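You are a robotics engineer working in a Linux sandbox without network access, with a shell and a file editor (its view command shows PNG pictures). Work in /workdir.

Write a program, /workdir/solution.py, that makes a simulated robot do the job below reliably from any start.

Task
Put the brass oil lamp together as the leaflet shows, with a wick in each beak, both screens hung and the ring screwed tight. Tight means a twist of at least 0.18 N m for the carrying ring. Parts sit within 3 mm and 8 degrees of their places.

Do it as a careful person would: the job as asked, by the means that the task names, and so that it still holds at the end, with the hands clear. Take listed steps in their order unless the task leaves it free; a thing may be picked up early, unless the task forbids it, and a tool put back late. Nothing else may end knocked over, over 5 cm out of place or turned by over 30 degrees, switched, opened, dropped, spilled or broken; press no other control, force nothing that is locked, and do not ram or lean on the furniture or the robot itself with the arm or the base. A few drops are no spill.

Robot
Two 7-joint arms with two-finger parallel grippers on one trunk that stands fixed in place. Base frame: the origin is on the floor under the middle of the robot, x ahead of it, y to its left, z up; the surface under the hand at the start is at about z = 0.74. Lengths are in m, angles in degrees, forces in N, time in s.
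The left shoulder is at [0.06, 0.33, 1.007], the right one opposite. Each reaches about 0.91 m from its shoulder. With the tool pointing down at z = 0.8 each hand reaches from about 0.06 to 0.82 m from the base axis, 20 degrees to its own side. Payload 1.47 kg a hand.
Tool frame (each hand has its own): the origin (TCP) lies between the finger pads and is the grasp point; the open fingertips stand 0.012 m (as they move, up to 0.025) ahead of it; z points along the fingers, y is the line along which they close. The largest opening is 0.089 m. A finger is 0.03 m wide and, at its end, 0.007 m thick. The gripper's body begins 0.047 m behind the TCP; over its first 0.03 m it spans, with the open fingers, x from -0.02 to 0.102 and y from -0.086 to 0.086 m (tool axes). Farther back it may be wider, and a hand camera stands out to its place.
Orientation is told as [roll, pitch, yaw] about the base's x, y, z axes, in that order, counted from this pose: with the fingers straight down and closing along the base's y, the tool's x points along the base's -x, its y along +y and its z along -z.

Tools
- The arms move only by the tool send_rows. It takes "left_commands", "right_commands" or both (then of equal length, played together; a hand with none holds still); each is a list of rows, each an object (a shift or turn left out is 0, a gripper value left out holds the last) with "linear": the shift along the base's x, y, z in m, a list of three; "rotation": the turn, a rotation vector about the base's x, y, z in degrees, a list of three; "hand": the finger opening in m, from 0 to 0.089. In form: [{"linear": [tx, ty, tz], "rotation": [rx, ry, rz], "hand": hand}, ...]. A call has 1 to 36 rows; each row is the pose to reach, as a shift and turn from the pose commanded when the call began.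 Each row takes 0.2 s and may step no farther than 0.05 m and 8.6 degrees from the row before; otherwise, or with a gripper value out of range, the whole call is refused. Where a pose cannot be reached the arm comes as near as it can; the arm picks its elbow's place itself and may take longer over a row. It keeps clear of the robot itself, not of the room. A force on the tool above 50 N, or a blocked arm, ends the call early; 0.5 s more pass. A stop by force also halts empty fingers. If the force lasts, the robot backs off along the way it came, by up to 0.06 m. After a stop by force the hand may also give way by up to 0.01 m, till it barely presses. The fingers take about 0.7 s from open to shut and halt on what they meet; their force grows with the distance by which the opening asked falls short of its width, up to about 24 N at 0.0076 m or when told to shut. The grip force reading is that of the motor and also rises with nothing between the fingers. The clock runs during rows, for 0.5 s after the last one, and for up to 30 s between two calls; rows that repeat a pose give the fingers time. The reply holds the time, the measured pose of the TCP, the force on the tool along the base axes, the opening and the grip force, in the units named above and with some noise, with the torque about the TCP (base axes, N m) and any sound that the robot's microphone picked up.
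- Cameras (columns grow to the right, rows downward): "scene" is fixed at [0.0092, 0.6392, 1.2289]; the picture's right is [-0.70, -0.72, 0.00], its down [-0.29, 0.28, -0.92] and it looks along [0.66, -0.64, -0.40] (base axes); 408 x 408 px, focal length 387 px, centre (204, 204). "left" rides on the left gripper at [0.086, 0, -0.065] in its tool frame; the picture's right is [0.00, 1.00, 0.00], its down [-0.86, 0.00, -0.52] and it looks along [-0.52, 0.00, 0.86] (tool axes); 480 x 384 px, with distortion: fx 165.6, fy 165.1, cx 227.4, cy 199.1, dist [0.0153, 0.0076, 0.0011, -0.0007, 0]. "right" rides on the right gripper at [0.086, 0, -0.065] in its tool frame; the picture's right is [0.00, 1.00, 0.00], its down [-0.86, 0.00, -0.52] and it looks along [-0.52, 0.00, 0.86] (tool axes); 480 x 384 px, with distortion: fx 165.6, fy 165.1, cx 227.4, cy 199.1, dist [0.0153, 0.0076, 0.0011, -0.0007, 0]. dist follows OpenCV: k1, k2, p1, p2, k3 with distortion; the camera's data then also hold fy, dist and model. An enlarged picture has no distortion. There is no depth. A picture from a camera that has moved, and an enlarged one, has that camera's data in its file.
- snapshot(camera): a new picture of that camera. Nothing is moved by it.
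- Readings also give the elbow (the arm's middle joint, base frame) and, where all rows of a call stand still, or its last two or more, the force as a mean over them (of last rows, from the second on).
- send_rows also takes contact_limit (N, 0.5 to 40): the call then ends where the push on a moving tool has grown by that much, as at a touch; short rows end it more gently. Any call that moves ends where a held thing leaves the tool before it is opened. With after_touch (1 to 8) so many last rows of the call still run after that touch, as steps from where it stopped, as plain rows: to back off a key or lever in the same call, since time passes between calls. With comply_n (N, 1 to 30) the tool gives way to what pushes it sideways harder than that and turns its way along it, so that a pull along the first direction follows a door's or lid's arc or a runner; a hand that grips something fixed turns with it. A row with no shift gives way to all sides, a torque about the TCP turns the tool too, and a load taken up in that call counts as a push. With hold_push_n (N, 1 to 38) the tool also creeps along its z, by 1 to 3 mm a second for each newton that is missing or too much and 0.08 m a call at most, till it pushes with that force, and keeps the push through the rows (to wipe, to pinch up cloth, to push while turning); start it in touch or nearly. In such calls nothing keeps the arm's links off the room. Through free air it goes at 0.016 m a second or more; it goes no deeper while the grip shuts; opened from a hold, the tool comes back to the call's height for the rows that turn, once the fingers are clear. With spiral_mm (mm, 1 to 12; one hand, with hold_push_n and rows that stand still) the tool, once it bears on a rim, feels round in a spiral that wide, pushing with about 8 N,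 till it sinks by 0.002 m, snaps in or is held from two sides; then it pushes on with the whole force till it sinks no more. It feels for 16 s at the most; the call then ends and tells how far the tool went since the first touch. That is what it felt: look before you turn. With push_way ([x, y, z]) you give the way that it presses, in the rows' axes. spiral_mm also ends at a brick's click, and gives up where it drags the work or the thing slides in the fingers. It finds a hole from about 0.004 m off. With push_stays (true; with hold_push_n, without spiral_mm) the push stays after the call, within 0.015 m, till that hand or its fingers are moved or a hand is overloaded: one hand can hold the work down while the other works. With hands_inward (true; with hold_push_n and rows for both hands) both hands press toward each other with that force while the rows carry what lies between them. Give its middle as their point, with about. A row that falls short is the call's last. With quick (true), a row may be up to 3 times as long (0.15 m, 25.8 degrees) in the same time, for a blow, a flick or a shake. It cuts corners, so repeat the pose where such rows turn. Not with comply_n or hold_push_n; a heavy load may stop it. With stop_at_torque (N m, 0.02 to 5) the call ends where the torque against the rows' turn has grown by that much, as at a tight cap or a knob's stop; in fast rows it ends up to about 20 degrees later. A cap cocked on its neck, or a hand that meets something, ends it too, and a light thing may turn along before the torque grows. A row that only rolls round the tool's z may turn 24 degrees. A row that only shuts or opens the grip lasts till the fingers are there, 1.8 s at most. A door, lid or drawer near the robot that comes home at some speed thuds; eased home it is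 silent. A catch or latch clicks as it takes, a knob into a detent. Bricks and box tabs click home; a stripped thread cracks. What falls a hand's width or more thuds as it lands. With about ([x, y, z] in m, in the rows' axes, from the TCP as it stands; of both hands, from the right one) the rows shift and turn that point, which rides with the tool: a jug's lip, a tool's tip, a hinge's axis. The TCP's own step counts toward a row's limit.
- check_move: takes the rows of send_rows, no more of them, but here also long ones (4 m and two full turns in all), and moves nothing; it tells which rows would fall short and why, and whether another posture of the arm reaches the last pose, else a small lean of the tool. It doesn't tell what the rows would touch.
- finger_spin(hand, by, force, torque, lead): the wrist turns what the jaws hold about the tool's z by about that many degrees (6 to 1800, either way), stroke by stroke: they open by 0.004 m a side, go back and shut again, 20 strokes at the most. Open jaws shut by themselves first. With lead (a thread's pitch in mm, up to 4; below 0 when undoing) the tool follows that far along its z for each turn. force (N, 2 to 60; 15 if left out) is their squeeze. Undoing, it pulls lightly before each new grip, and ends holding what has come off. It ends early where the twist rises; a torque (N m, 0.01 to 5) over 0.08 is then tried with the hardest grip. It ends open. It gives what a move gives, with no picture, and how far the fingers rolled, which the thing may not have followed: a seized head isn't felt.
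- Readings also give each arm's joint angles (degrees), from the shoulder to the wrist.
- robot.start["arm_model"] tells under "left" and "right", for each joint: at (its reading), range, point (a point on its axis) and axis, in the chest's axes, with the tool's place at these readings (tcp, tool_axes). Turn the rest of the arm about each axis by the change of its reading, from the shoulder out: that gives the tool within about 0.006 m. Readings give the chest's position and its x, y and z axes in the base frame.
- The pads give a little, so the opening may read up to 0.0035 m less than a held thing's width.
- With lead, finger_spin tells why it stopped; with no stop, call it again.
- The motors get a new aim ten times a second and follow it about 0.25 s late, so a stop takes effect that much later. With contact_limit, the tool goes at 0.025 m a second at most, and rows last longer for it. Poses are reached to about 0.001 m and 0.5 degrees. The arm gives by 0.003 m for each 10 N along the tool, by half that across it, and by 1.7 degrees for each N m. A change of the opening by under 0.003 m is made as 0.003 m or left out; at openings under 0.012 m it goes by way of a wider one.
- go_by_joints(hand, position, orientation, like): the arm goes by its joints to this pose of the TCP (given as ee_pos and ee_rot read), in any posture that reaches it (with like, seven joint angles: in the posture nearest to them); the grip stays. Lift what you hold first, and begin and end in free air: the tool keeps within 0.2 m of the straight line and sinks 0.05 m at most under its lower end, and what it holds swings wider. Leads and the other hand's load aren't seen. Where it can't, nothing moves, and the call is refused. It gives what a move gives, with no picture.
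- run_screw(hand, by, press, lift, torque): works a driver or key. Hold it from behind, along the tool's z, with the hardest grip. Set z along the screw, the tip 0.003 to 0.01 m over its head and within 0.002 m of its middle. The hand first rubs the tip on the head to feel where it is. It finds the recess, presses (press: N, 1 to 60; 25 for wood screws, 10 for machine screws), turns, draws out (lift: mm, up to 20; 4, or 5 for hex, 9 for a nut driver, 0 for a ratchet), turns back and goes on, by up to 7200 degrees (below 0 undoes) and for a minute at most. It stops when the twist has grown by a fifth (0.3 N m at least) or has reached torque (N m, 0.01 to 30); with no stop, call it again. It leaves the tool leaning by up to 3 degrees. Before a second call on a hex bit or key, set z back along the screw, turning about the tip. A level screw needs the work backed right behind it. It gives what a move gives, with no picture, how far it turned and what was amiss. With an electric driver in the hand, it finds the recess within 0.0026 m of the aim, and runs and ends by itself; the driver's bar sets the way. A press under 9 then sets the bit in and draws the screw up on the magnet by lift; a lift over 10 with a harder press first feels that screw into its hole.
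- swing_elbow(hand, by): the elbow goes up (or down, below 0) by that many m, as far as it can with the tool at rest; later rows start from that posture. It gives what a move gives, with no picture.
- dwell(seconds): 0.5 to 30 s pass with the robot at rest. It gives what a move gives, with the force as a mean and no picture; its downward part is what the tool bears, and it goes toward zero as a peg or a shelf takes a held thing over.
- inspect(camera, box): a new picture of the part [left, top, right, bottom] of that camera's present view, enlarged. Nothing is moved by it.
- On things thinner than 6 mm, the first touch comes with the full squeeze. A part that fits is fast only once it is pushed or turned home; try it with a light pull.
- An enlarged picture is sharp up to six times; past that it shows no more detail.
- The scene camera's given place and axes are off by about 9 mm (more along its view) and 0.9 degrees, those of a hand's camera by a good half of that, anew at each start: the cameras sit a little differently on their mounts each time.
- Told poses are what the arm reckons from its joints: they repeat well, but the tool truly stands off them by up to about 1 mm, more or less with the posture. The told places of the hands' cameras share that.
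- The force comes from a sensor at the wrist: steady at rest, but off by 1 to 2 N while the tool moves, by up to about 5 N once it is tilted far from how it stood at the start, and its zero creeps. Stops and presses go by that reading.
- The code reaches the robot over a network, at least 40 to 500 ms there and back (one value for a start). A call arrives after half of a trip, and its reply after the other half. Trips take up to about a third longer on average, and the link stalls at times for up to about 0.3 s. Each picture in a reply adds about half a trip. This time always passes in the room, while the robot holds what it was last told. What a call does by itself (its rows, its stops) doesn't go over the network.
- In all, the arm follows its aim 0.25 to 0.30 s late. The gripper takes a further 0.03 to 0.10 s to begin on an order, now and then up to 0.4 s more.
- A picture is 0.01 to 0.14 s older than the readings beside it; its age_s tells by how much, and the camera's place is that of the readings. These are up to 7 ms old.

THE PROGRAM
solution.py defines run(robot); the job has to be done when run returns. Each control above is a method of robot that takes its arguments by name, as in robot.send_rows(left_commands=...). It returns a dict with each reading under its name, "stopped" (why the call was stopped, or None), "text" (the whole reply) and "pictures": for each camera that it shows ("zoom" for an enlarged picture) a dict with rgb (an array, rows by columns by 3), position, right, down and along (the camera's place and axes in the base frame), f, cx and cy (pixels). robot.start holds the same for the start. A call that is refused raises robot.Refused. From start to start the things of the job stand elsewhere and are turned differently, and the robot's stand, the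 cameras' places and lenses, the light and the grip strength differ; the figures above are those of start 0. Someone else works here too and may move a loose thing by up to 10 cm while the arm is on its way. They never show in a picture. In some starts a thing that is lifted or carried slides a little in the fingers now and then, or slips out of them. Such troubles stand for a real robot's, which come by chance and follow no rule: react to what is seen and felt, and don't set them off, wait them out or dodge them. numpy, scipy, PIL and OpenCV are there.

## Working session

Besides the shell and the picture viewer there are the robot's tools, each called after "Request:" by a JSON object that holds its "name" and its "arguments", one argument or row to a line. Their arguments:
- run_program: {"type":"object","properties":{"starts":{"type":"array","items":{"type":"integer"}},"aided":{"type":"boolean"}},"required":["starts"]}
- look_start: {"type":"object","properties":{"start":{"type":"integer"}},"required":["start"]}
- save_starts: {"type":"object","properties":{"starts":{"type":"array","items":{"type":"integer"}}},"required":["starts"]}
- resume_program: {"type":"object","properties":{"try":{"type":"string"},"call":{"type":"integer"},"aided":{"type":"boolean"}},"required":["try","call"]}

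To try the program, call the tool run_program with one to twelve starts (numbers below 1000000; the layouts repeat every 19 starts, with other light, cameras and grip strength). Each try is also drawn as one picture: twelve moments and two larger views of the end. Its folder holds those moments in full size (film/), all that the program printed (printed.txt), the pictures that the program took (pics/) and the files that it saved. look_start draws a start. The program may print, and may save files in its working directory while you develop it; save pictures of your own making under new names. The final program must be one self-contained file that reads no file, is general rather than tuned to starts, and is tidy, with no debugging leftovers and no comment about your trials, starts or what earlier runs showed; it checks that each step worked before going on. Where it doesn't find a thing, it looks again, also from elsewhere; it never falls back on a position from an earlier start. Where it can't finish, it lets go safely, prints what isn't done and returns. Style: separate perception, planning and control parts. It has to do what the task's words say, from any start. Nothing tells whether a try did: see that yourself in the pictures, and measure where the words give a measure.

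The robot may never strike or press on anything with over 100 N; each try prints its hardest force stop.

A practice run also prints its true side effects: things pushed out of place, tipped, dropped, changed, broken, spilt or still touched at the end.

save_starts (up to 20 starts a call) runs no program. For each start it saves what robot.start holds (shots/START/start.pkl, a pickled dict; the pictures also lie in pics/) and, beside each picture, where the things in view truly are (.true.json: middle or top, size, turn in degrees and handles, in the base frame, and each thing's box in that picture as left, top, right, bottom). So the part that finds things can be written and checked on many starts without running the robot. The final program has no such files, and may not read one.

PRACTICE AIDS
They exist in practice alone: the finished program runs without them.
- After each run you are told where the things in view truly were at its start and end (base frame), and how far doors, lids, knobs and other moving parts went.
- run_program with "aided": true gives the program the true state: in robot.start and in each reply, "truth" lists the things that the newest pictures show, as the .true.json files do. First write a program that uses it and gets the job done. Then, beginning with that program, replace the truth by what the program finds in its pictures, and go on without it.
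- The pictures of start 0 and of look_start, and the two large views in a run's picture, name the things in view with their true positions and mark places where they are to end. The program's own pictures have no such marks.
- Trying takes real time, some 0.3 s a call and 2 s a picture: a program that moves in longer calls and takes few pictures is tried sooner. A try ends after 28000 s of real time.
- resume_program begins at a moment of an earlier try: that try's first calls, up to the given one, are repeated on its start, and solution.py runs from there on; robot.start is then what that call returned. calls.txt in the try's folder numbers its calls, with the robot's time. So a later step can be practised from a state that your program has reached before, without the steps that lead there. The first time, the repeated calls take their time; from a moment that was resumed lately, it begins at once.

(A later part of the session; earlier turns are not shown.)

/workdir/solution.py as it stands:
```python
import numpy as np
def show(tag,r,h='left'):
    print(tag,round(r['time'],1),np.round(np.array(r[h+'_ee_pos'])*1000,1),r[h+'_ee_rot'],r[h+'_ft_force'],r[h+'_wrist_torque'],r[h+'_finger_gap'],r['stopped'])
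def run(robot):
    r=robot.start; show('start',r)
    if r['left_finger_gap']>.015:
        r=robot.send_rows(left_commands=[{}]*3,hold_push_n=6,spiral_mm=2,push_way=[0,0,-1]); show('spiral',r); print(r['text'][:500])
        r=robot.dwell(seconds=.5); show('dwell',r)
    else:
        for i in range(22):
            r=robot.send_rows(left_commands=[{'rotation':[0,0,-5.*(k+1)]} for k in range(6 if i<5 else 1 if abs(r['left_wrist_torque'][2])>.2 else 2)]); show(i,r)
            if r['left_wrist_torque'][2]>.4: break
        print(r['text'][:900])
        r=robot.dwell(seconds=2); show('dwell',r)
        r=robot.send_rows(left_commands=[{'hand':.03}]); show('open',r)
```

```bash
cd /workdir && ls && wc -l src/* && cat build.sh
```

```text
build.sh
dev
mont.py
pics
runs
shots
show.py
solution.py
src
start0
v
   106 src/a_geometry.py
   125 src/b_shapes.py
   298 src/c_vision.py
   289 src/c_vision_find.py
    99 src/c_vision_track.py
   268 src/d_kinematics.py
   457 src/e_planning.py
   129 src/f_control.py
   415 src/g_job.py
  2186 total
#!/bin/bash
# build.sh [dev [extra.py]]
cd /workdir
if [ "$1" = dev ]; then cat $(ls src/*.py | LC_ALL=C sort) $2 dev/wrap.py > solution.py; else cat $(ls src/*.py | LC_ALL=C sort) > solution.py; fi
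python3 -m py_compile solution.py && wc -l solution.py; rm -rf __pycache__
```

```bash
cd /workdir && cat src/a_geometry.py src/b_shapes.py
```

```text
"""Puts the brass oil lamp together in the order of its leaflet.

Lengths are in metres and angles in radians unless a name says otherwise; poses are 4x4 matrices.
"""
import itertools
from dataclasses import dataclass, field, replace
from functools import cache, cached_property

import cv2
import numpy as np
from scipy.linalg import block_diag
from scipy.optimize import linear_sum_assignment
from scipy.sparse.csgraph import shortest_path
from scipy.spatial import ConvexHull, cKDTree
from scipy.spatial.transform import Rotation

# ======================================================================================
# Geometry
# ======================================================================================

MM = 0.001
DEG = np.pi / 180
X, Y, Z = np.eye(3)


def pose(position=(0, 0, 0), turn=None):
    """A pose from a position and a rotation matrix."""
    result = np.eye(4)
    result[:3, 3] = position
    if turn is not None:
        result[:3, :3] = turn
    return result


def spin(axis, angle):
    """A turn about an axis through the origin."""
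    return pose(turn=Rotation.from_rotvec(np.asarray(axis, float) * angle).as_matrix())


def twist(step, about=(0, 0, 0)):
    """The motion that turns by the vector step[3:] about a point and then shifts by step[:3]."""
    return pose(np.add(about, step[:3])) @ spin(step[3:], 1) @ pose(np.negative(about))


def inverse(frame):
    return pose(-frame[:3, :3].T @ frame[:3, 3], frame[:3, :3].T)


def carry(frame, points):
    """Points of a frame, expressed in the frame's parent."""
    return np.asarray(points) @ frame[:3, :3].T + frame[:3, 3]


def turn_between(a, b):
    """The rotation vector that takes the axes of pose a to those of pose b (also for stacks)."""
    return Rotation.from_matrix(b[..., :3, :3] @ np.swapaxes(a[..., :3, :3], -1, -2)).as_rotvec()


def blend(a, b, share):
    """The pose that lies a share of the straight way from a to b."""
    return twist(share * np.r_[b[:3, 3] - a[:3, 3], turn_between(a, b)], a[:3, 3]) @ a


def straight_way(a, b, stride, angle):
    """Poses from a (left out) to b, no farther apart than the stride and the angle."""
    count = max(norm(b[:3, 3] - a[:3, 3]) / stride, norm(turn_between(a, b)) / angle, 1)
    count = int(np.ceil(count - 1e-6))
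    return [blend(a, b, (i + 1) / count) for i in range(count)]


def norm(vectors):
    return np.linalg.norm(vectors, axis=-1)


def unit(vectors):
    return vectors / np.maximum(np.linalg.norm(vectors, axis=-1, keepdims=True), 1e-12)


def wrap(angle, period=2 * np.pi):
    return (angle + period / 2) % period - period / 2


def heading(vector):
    return np.arctan2(vector[1], vector[0])


def raised(frame, height):
    return pose(height * Z) @ frame


def merged(sets):
    """One set of boxes (poses and half sizes) from several."""
    return tuple(np.concatenate(column) for column in zip(*sets))


TOOL_DOWN = spin(Y, np.pi)


def tool_pose(position, degrees):
    """The tool's pose from the robot's readings."""
    return pose(position, Rotation.from_euler("xyz", degrees, degrees=True).as_matrix()) @ TOOL_DOWN


def tool_angles(frame):
    return Rotation.from_matrix((frame @ TOOL_DOWN)[:3, :3]).as_euler("xyz", degrees=True)


# ======================================================================================
# The things on the table, as unions of convex pieces (sizes in mm)
# ======================================================================================

BRASS, WOOD, PAPER, BOARD = "brass", "wood", "paper", "board"
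CORNERS = np.array(list(itertools.product((-1, 1), repeat=3)))


def circle(radius, sides):
    angles = np.arange(sides) * 2 * np.pi / sides
    return radius * np.c_[np.cos(angles), np.sin(angles)]


def lathe(*profile, sides=24, at=(0, 0, 0)):
    """A convex turned piece, from the (radius, height) points of its profile."""
    return MM * (np.vstack([np.c_[circle(r, sides), np.full(sides, z)] for r, z in profile]) + at)


def block(xs, ys, zs):
    return MM * np.array(list(itertools.product(xs, ys, zs)), float)


def around(pieces, count):
    """The pieces, repeated evenly about the z axis."""
    return [carry(spin(Z, 2 * np.pi * i / count), piece) for i in range(count) for piece in pieces]


def hoop(height, section, sides=18):
    """An upright ring of straight pieces, from the (radius, y) points of its section."""
    ends = [[(r * c, y, height + r * s) for r, y in section] for c, s in circle(1, sides)]
    return [MM * np.array(ends[i - 1] + ends[i]) for i in range(sides)]


class Shape:
    """Convex pieces of one colour, and pieces of other colours that only hide them or stand in the way.

    `order` is how often it repeats about its z axis (0 if it is round). `rests` are the ways in which it
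    is usually found: its tilts and its turns about its own axis, in degrees.
    """

    def __init__(self, name, colour, pieces, others=(), order=0, rests=((0, 0),), grain=2.5 * MM):
        self.name, self.colour, self.order, self.rests, self.grain = name, colour, order, rests, grain
        self.pieces, self.others = list(pieces), list(others)
        self.vertices = np.vstack(self.pieces + self.others)
        self.ends = np.cumsum([0] + [len(piece) for piece in self.pieces + self.others])
        self.middle = (self.vertices.min(axis=0) + self.vertices.max(axis=0)) / 2
        self.radius = norm(self.vertices - self.middle).max()
        self.height = self.vertices[:, 2].max()

    @cached_property
    def core(self):
        """Points well inside the coloured pieces."""
        random, count = np.random.default_rng(0), max(60 // len(self.pieces), 2)
        return np.vstack([0.75 * (piece[random.integers(len(piece), size=count)] - piece.mean(axis=0)) + piece.mean(axis=0)
                          for piece in self.pieces])

    @cached_property
    def cloud(self):
        """Small spheres (x, y, z, radius) spread over the surface."""
        points = []
        for piece in self.pieces + self.others:
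            for a, b, c in piece[ConvexHull(piece, qhull_options="QJ").simplices]:
                count = int(max(norm(a - b), norm(b - c), norm(c - a)) / self.grain * 1.3) + 1
                i, j = np.triu_indices(count + 1)
                points.append(a + np.outer(i, b - c) / count + np.outer(j, c - a) / count)
        points = np.vstack(points)
        keep = np.unique(np.round(points / self.grain), axis=0, return_index=True)[1]
        return np.c_[points[keep], np.full(len(keep), self.grain / 4)]

    @cached_property
    def boxes(self):
        """The pieces' bounding boxes: their poses and half sizes."""
        spans = np.array([(piece.min(axis=0), piece.max(axis=0)) for piece in self.pieces])
        return np.array([pose(span.mean(axis=0)) for span in spans]), (spans[:, 1] - spans[:, 0]) / 2


def joined(name, members):
    """One shape from (shape, pose) pairs."""
    return Shape(name, BRASS, [carry(at, piece) for shape, at in members for piece in shape.pieces],
                 [carry(at, piece) for shape, at in members for piece in shape.others], int(any(shape.order for shape, _ in members)))


FOOT = Shape("foot", BRASS, [
    lathe((61.7, 0), (61.7, 5), (32, 14), sides=48), lathe((32, 14), (20.4, 22), sides=32), lathe((20.4, 22), (12, 30)),
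    lathe((12, 30), (10.4, 35)), lathe((10.4, 35), (13.6, 40)),
    *(lathe((3.4, z), (3.4, z + 31), sides=16) for z in range(40, 195, 31)),
    lathe((2.7, 195), (2.7, 207.4), (1.7, 209), sides=16)])
BALUSTER = Shape("baluster", BRASS, [
    lathe((12.6, 0), (10.4, 3)), lathe((10.4, 3), (15.2, 8), (16.7, 12), (14, 18), (8.4, 27)),
    lathe((8.4, 27), (9.1, 32)), lathe((9.1, 32), (12, 38))])
DISH = Shape("drip dish", BRASS, [
    *around([lathe((0, 0), (0, 4), (20, 0), (40, 3), (59.8, 9.2), sides=48)[np.arange(240) % 48 < 7]], 8),
    lathe((9, 4), (9, 18)), lathe((9, 18), (11, 20))])
BEAD = Shape("bead", BRASS, [lathe((9.9, 0), (12, 4), (13.2, 8), (13.2, 12), (12, 16), (9.9, 20))])
FONT = Shape("oil font", BRASS, [
    lathe((13.8, 0), (13.8, 6)), lathe((13, 4), (21.6, 10), (25.5, 16), (27, 22), (27, 30), sides=32),
    *around([np.vstack([block([22], (-7.2, 7.2), (10.5, 27)), block([44], (-4.4, 4.4), (16, 27))]),
             lathe((7.8, 14), (7.8, 30), at=(50, 0, 0))], 4)], order=4)
WICK = Shape("wick holder", BRASS, [
    lathe((3.9, 0), (3.9, 12), sides=16), lathe((7.5, 11.6), (7.5, 13.4), sides=16), lathe((5.9, 12), (5.9, 25.4), sides=16)],
    [lathe((3.5, 25.4), (3.7, 32), (2, 34), sides=12)], rests=((0, 0), (97, 0)))
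COVER = Shape("cover", BRASS, [
    lathe((27, 0), (27, 3), (21.3, 7), (14.8, 11), (8, 14), sides=32), lathe((8.9, 13), (8.9, 24)), lathe((8.9, 24), (10.6, 26))])
ARM = Shape("screen arm", BRASS, [
    lathe((10.4, 0), (10.4, 22)),
    *around([block((9, 70), (-2.8, 2.8), (3.4, 10.3)), block((68.7, 79.3), (-7.3, 7.3), (0, 14))], 2)], order=2)
PLATE = Shape("screen", BRASS, [MM * np.array([(x, 25.2 * y, 34 * z) for z, y in circle(1, 10) for x in (-1.9, 0)])],
              order=2, rests=[(tilt, turn) for tilt in (45, 67, 90) for turn in range(-75, 91, 25)])
SCREEN = Shape("screen", BRASS, [
    MM * np.array([(x, side * y, z) for x in (-1.9, 0) for side in (1, -1)
                   for y, z in ((0, 34), (12.2, 30), (24.1, 13.8), (24.1, -10.5), (14.1, -28.1), (0, -34))]),
    block((-18.7, -1.9), (-4.4, 4.4), (12.3, 15.6)), block((-16.3, -11.7), (-4.2, 4.2), (-1, 12.3))], order=1)
RING = Shape("carrying ring", BRASS, [
    lathe((11.7, 0), (11.7, 4.7), (5.2, 18)), *hoop(36.3, [(20.4, 0), (18.6, 3), (15.3, 3), (13.5, 0), (15.3, -3), (18.6, -3)])],
    order=2, rests=((100, 90), (0, 0)))
STAND = Shape("wick stand", WOOD, [
    block((-95, 95), (-25, 25), (0, 9)), *(lathe((10.2, 6), (10.2, 26), sides=12, at=(x, 0, 0)) for x in (-66, -22, 22, 66))],
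    order=2, grain=4 * MM)
REST = Shape("screen rest", WOOD, [
    block((-70, 70), (-35, 35), (0, 10)), *(block((x - 7, x + 7), (-9, 9), (6, 64)) for x in (-26, 46))], order=1, grain=3 * MM)
LEAFLET = Shape("leaflet", PAPER, [MM * np.array([(x, y, z) for y in (-212, 212) for x, z in ((0, 0), (135, 267), (195, 0))])],
                grain=10 * MM)
UNSEEN = Shape("room of things not yet seen", None, [block((0, 600), (-800, 700), (195, 215))], grain=20 * MM)
STOCK = {STAND: 1, REST: 1, FOOT: 1, DISH: 1, FONT: 1, COVER: 1, ARM: 1, SCREEN: 2, BALUSTER: 1, RING: 1, BEAD: 1, WICK: 4}
```

```bash
cd /workdir && cat src/g_job.py
```

```text
# ======================================================================================
# The job: moving about and looking
# ======================================================================================

SURVEY_WINDOWS = ((32, 70, 232, 230), (222, 70, 422, 230))
SURVEY_SHIFTS = ((0, 0), (0.07, 0.08), (-0.05, -0.1))


def travel(world, hand, posture):
    route = None if posture is None else plan_travel(world.space(hand), hand.q, posture, hand.boxes)
    if route is None:
        raise Mishap(f"the {hand.name} arm has no free way")
    for goal in route:
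        hand.swing(goal)


def park(world, hand):
    if abs(hand.tool - hand.chain.forward(hand.home)[0]).max() > 0.02:
        travel(world, hand, hand.home)
    hand.open(FULL_OPENING)


def approach(world, reach):
    """Takes an empty hand to the entry of a piece of work, with its fingers set for it."""
    hand = reach.hand
    hand.open(min(hand.opening, reach.opening))
    travel(world, hand, reach.posture)
    hand.open(reach.opening)


def view_through(world, hand, windows):
    pictures = [hand.picture(window) for window in windows]
    blinds = []
    for each in world.hands:
        poses, halves = hand_boxes(each.opening)
        blinds.append([column[:-2 if each is hand else None] for column in (each.tool @ poses, halves + MM)])
    return View(pictures, hand.camera, merged(blinds))


def look(world, hand, things, margin=0.012):
    """An enlarged view of the things."""
    corners = [carry(thing.frame, box_corners((thing.shape.boxes[0], thing.shape.boxes[1] + margin))) for thing in things]
    return view_through(world, hand, [hand.camera.window(hand.tool, np.vstack(corners))])


def look_twice(world, hand, things):
    """Views of the things from a hand and from the other one."""
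    return [look(world, each, things) for each in (hand, world.other(hand))]


def survey(world, shift):
    """Views of the whole table from both hands."""
    views = []
    for hand in world.hands:
        park(world, world.other(hand))
        for lookout in lookouts(world.table, hand, shift):
            posture = plan_lookout(world, hand, *lookout)
            if posture is not None:
                travel(world, hand, posture)
                hand.open(FULL_OPENING)
                views.append(view_through(world, hand, SURVEY_WINDOWS))
    return views


def first_look(world):
    """Finds the table and the things on it, and how the cameras sit."""
    hands, top, wide = world.hands, world.table.top, []
    world.things = [Thing(UNSEEN, pose((0.3, 0, top)))]
    for hand in hands:
        hand.move(raised(hand.tool, max(top + 0.35 - hand.tool[2, 3], 0)), stride=0.03)
    for hand in hands:
        tools = [tool_pose((0.4, hand.side * 0.25, top + 0.38), (0, 0, hand.side * yaw)) for yaw in (0, 10, 20)]
        travel(world, hand, plan_stop(hand, world.space(hand), tools, np.arange(3)))
        wide.append(view_through(world, hand, [(0, 0, *hand.camera.size)]))
        learn_table_colour(wide[-1])
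    world.table = find_table(wide)
    world.things.append(find_leaflet(wide, world.table))
    for hand in hands:
        hand.home = plan_home(world, hand)
    views = survey(world, SURVEY_SHIFTS[0])
    scene = [find_leaflet(wide + views, world.table)]
    calibrate(views, scene, world.table)
    things = []
    for shift in (None, *SURVEY_SHIFTS[1:]):
        if missing(things):
            views += survey(world, shift) if shift else []
            things += find_things(missing(things), views, scene + things, world.table)
            fit(things, views, things + scene, (2, 1.5, 1, 1), [hand.camera for hand in hands])
    world.things = [settle(thing) for thing in things] + [find_leaflet(wide + views, world.table)]
    world.lamp = world.loose(FOOT)


def missing(things):
    shapes = [thing.shape for thing in things]
    return [shape for shape, count in STOCK.items() for _ in range(count - shapes.count(shape))]


def find_lamp(world, views):
    """Finds the lamp again, where it was or elsewhere. Returns whether the views show it."""
    body = as_one(world.lamp)
    others = [thing for thing in world.things if thing not in world.lamp and thing.certain]
    if not confirm(body, views, others):
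        body = next(iter(find_shape(body.shape, 1, views, others, world.table)), None)
    if body:
        shift_members(world.lamp, body)
    return body is not None


def take_stock(world):
    """Looks the table and the lamp over again, from other places too, for whatever is not where it was."""
    views, doubted = [], [part for part in world.lamp[1:] if not part.certain]
    world.lamp = [part for part in world.lamp if part not in doubted]
    for shift in SURVEY_SHIFTS:
        views += survey(world, shift)
        lamp_found = find_lamp(world, views)
        for thing in world.loose():
            if thing.shape.colour == BRASS and not (thing.certain and confirm(thing, views, world.things)):
                world.things.remove(thing)
        shape = next_shape(world)
        for seat in free_seats(world, shape) if shape in missing(world.things) else ():
            part = Thing(shape, seat.frame)
            if seen_in_seat(part, views, world.things):
                world.things.append(part)
                world.lamp.append(part)
        world.things += map(settle, find_things(missing(world.things), views, world.things, world.table))
        if lamp_found and not missing(world.things):
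            return


# ======================================================================================
# The job: handling parts
# ======================================================================================

RING_CLEARANCE = 0.058  # the opening at which the fingers turn freely round the ring
TIGHT, AIMED_TORQUE = 0.18, 0.29  # N m; under a much harder twist the whole lamp would turn


def pick(world, reach):
    """Grips a part on the table, looking at it on the way down. Returns the tool's pose at the entry."""
    hand, part = reach.hand, reach.target
    park(world, world.other(hand))
    approach(world, reach)
    way, planned, part.certain = reach.way, part.frame, False
    try:
        for start, end in ((1, 0.45), (0.45, 0.06)):
            if not confirm(part, [look(world, hand, [part])], world.things):
                raise Mishap(f"the {part.shape.name} is not where it was")
            way = part.frame @ inverse(planned) @ reach.way
            legs = [(blend(way[-1], way[0], start), 1.5 * MM), (blend(way[-1], way[0], end), 5 * MM)]
            if met := hand.feel(legs + [(way[-1], 1.5 * MM)] * (start < 1), 4):
                if norm((hand.tool - way[-1])[:3, 3]) > 3 * MM:
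                    raise Mishap(f"the hand met something over the {part.shape.name}")
        if met:
            hand.move(raised(hand.tool, 1.5 * MM))
        part.rest = part.frame
        hand.grasp(part, reach.grip)
    except Mishap:
        hand.open(reach.opening)
        hand.move(way[0])
        raise
    return way[0]


def pass_over(world, giver, seat):
    """Hands a held part to the other hand, in a grip with which that one can seat it. Returns whether it could."""
    part, taker = giver.load, world.other(giver)
    space = world.free_space(taker, world.lamp, [part])
    onward = [plan_place(taker, space, part.shape, seat, grip) for grip in GRIPS[part.shape]]
    meeting = plan_meeting(world, giver, part, giver.grip, onward)
    if meeting is None:
        return False
    giving, taking = meeting
    travel(world, giver, giving.posture)
    approach(world, taking)
    views = look_twice(world, taker, [part])
    held = locate_load(part, giver.tool, views, world.things)
    fit([held], views, [thing for thing in world.things if thing is not part], cameras=[views[1].loosen()])
    way = held.frame @ giver.grip.tool @ inverse(giving.way[0]) @ taking.way
    try:
        taker.move(way[0], way[1])
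        if taker.feel([(way[-1], 3 * MM)], 4):
            raise Mishap(f"the {taker.name} hand met something on its way to the {part.shape.name}")
        part.frame = held.frame
        taker.grasp(part, taking.grip)
    except Mishap:
        taker.open(taking.opening)
        taker.move(way[0])
        raise
    giver.open(giving.opening)
    giver.move(giver.tool @ inverse(giving.way[0]) @ giving.way[-1])
    park(world, giver)
    return True


def align(world, hand, seat):
    """Brings a held part just over its seat by what both hands see. Returns the tool's pose at the seat."""
    part = hand.load
    for height in (seat.depth + 10 * MM, seat.depth + 4 * MM):
        things = [part, Thing(part.shape, raised(seat.frame, max(seat.depth - part.shape.height - 0.01, 0)))]
        views = look_twice(world, hand, things + [seat.host] * (seat.host.shape is not FOOT))
        held = locate_load(part, hand.tool, views, world.things)
        if not locate_lamp(world.lamp, views, [thing for thing in world.things if thing is not part], [held]):
            raise Mishap("the lamp is not where it was")
        hand.grip, part.frame = replace(hand.grip, tool=inverse(held.frame) @ hand.tool), held.frame
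        goal = seated_tool(hand, seat)
        hand.move(raised(goal, max(hand.tool[2, 3] - goal[2, 3], height)), raised(goal, height), stride=5 * MM)
    return goal


def lower(hand, goal, seat):
    """Lowers a held part towards its seat, slowly where it may catch. Returns whether it has got there."""
    stop = release_height(hand.load.shape, seat)
    leeway = stop + (5 * MM if hand.load.shape is RING else 2.5 * MM)
    marks = ((seat.depth - 19 * MM, 1.3 * MM), (stop + 3 * MM, 5 * MM), (stop or -4 * MM, MM))
    for chances in (2, 1, 0):
        start = hand.tool
        height = start[2, 3] - goal[2, 3]
        legs = [(raised(start, mark - height), stride) for mark, stride in marks if marks[-1][0] <= mark < height]
        met = hand.feel(legs, 4.5)
        if hand.tool[2, 3] - goal[2, 3] < leeway:
            return met or seat.host.shape is FOOT
        if chances:
            hand.wriggle()
            if hand.tool[2, 3] - goal[2, 3] < leeway:
                return True
    return False


def insert(world, hand, seat):
    """Puts a held part into its seat and keeps hold of it. Returns the tool's pose for that."""
    for _ in range(3):
        goal = align(world, hand, seat)
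        if lower(hand, goal, seat):
            return goal
        hand.move(raised(hand.tool, goal[2, 3] + seat.depth + HOVER - hand.tool[2, 3]), stride=5 * MM)
    raise Mishap(f"the {hand.load.shape.name} does not go into its seat")


def screw_down(hand, goal):
    """Turns the ring, which the hand holds on the rod's thread, in half turns until it is tight."""
    ring, grip = hand.load, hand.grip
    for _ in range(16):
        rest = hand.torque
        if hand.roll(180, 8, hold_push_n=3, stop_at_torque=0.12) or hand.torque - rest > 0.1:
            break
        hand.open(RING_CLEARANCE)
        hand.roll(-180, 20)
        hand.move(goal)
        hand.grasp(ring, grip)
    hand.open(grip.width + 0.012)
    rest = hand.torque
    hand.grasp(ring, grip)
    torques = [0.0]
    while len(torques) < 18 and np.mean(torques[-2:]) < AIMED_TORQUE:
        hand.roll(7, 7)
        torques.append(hand.torque - rest)
    return np.mean(torques[-2:]) > TIGHT + 0.03


def put_on(world, place):
    """Mounts a held part on the lamp, draws back and looks whether it sits there."""
    hand, seat, part = place.hand, place.target, place.hand.load
    travel(world, hand, np.r_[place.posture[:6], -160 * DEG * hand.chain.roll_sense] if part.shape is RING else place.posture)
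    goal = insert(world, hand, seat)
    frame = goal @ inverse(hand.grip.tool)
    if part.shape is RING:
        world.tight = screw_down(hand, goal)
        frame = pose(frame[:3, 3], (hand.tool @ inverse(hand.grip.tool))[:3, :3])
    hand.open(place.opening)
    part.frame = frame
    world.lamp.append(part)
    hand.move(raised(hand.tool, seat.depth + HOVER))
    views = look_twice(world, hand, [part] + [seat.host] * (seat.host.shape is not FOOT))
    part.certain = locate_lamp(world.lamp, views, world.things) and seen_in_seat(part, views, world.things) is not False
    if not part.certain:
        raise Mishap(f"the {part.shape.name} is not seen in its seat")


def put_down(world, place):
    """Sets a held part on the table."""
    hand, part, goal = place.hand, place.hand.load, place.way[-1]
    travel(world, hand, place.posture)
    hand.feel([(raised(goal, 6 * MM), 5 * MM), (raised(goal, -3 * MM), MM)], 3)
    hand.open(place.opening)
    settle(part)
    hand.move(place.way[0])
    part.certain = confirm(part, [look(world, hand, [part])], world.things)
    if not part.certain:
        raise Mishap(f"the {part.shape.name} has not stayed where it was put")


def transfer(world, reach, seat):
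    """Takes a part from the table to a seat, by way of the other hand if need be."""
    hand, shape = reach.hand, reach.target.shape
    hand.move(pick(world, reach), stride=0.01)
    place = plan_place(hand, world.space(hand, work=world.lamp), shape, seat, hand.grip)
    if (place is None or place.cost > PASSING) and pass_over(world, hand, seat):
        hand = world.other(hand)
        place = plan_place(hand, world.space(hand, work=world.lamp), shape, seat, hand.grip)
    if place is None:
        raise Mishap(f"the {shape.name} is not held in a way to seat it")
    (put_on if seat.host else put_down)(world, place)


def unload(world, hand):
    """Sets a held part down on a free spot, as it lay before or as it lies best."""
    part = hand.load
    seats = spare_seats(world, part, [natural_rest(part.shape), part.rest])
    place = cheapest(plan_place(hand, world.space(hand), part.shape, seat, hand.grip) for seat in seats)
    if place is None:
        raise Mishap(f"there is no room for the {part.shape.name}")
    put_down(world, place)


# ======================================================================================
# The job: its steps
# ======================================================================================

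ORDER = (BALUSTER, DISH, BEAD, FONT, WICK, COVER, ARM, SCREEN, RING)


def next_shape(world):
    return next((shape for shape in ORDER if len(world.mounted(shape)) < STOCK[shape]), None)


def make_room(world):
    """Brings the foot to a site that both hands reach well, and clears that first."""
    foot = world.lamp[0]
    world.site, blocking = choose_site(world)
    for hand in world.hands:
        hand.home = plan_home(world, hand)
    for part in blocking:
        plan = plan_aside(world, part)
        if plan is None:
            raise Mishap(f"no hand can move the {part.shape.name} aside")
        transfer(world, *plan)
    if norm(world.site - foot.frame[:3, 3]) > 2 * MM:
        reach, lift = plan_shift(world)
        if reach is None:
            raise Mishap("no hand can move the foot")
        hand = reach.hand
        pick(world, reach)
        goal = pose((world.site - foot.frame[:3, 3]) * (1, 1, 0)) @ hand.tool
        hand.move(raised(hand.tool, lift + 4 * MM), stride=4 * MM)
        hand.move(raised(goal, lift + 4 * MM), stride=0.012)
        hand.feel([(raised(goal, 8 * MM), 4 * MM), (raised(goal, -4 * MM), MM)], 10)
        hand.open(reach.opening)
        foot.frame = pose((*foot.frame[:2, 3], world.table.top))
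        hand.move(raised(goal, 0.085))
        if not confirm(foot, [look(world, hand, [foot])], world.things):
            raise Mishap("the foot is not where it was put")


def mount_next(world):
    """Puts the next part on the lamp, or moves something that keeps the hands from it."""
    shape = next_shape(world)
    parts = world.loose(shape)
    if not parts:
        raise Mishap(f"no {shape.name} is to be seen")
    plan = plan_fetch(world, parts, free_seats(world, shape)) or plan_clearing(world, parts)
    if plan is None:
        raise Mishap(f"no hand can get the {shape.name} to its seat")
    transfer(world, *plan)


def recover(world):
    for hand in world.hands:
        if hand.load:
            park(world, world.other(hand))
            unload(world, hand)
    take_stock(world)


def assemble(world):
    first_look(world)
    if not world.lamp:
        raise Mishap("the foot is not to be seen")
    ready, troubled, mishaps = False, False, 0
    for _ in range(40):
        try:
            if troubled:
                recover(world)
            troubled = False
            if not ready:
                make_room(world)
                ready = True
            if next_shape(world) is None:
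                return
            mount_next(world)
        except Mishap as mishap:
            print(f"Trying again: {mishap}.")
            troubled, mishaps = True, mishaps + 1
            if mishaps > 8:
                raise


def run(robot):
    readings = dict(robot.start)
    hands = [Hand(robot, name, readings) for name in ("left", "right")]
    world = World(Table(0.2, 0.9, min(-0.55, hands[1].read("elbow")[1] - 0.12), 0.7), hands)
    try:
        assemble(world)
    except Mishap as mishap:
        print(f"Giving up: {mishap}.")
    for hand in hands:
        try:
            if hand.load:
                unload(world, hand)
            park(world, hand)
        except Mishap as mishap:
            print(f"The {hand.name} hand could not be cleared: {mishap}.")
    undone = [f"{shape.name} not mounted" for shape in missing(world.lamp) if shape in ORDER] + ["ring not tight"] * (not world.tight)
    print("Not done: " + ", ".join(undone) + "." if undone else "The lamp is put together.")
```

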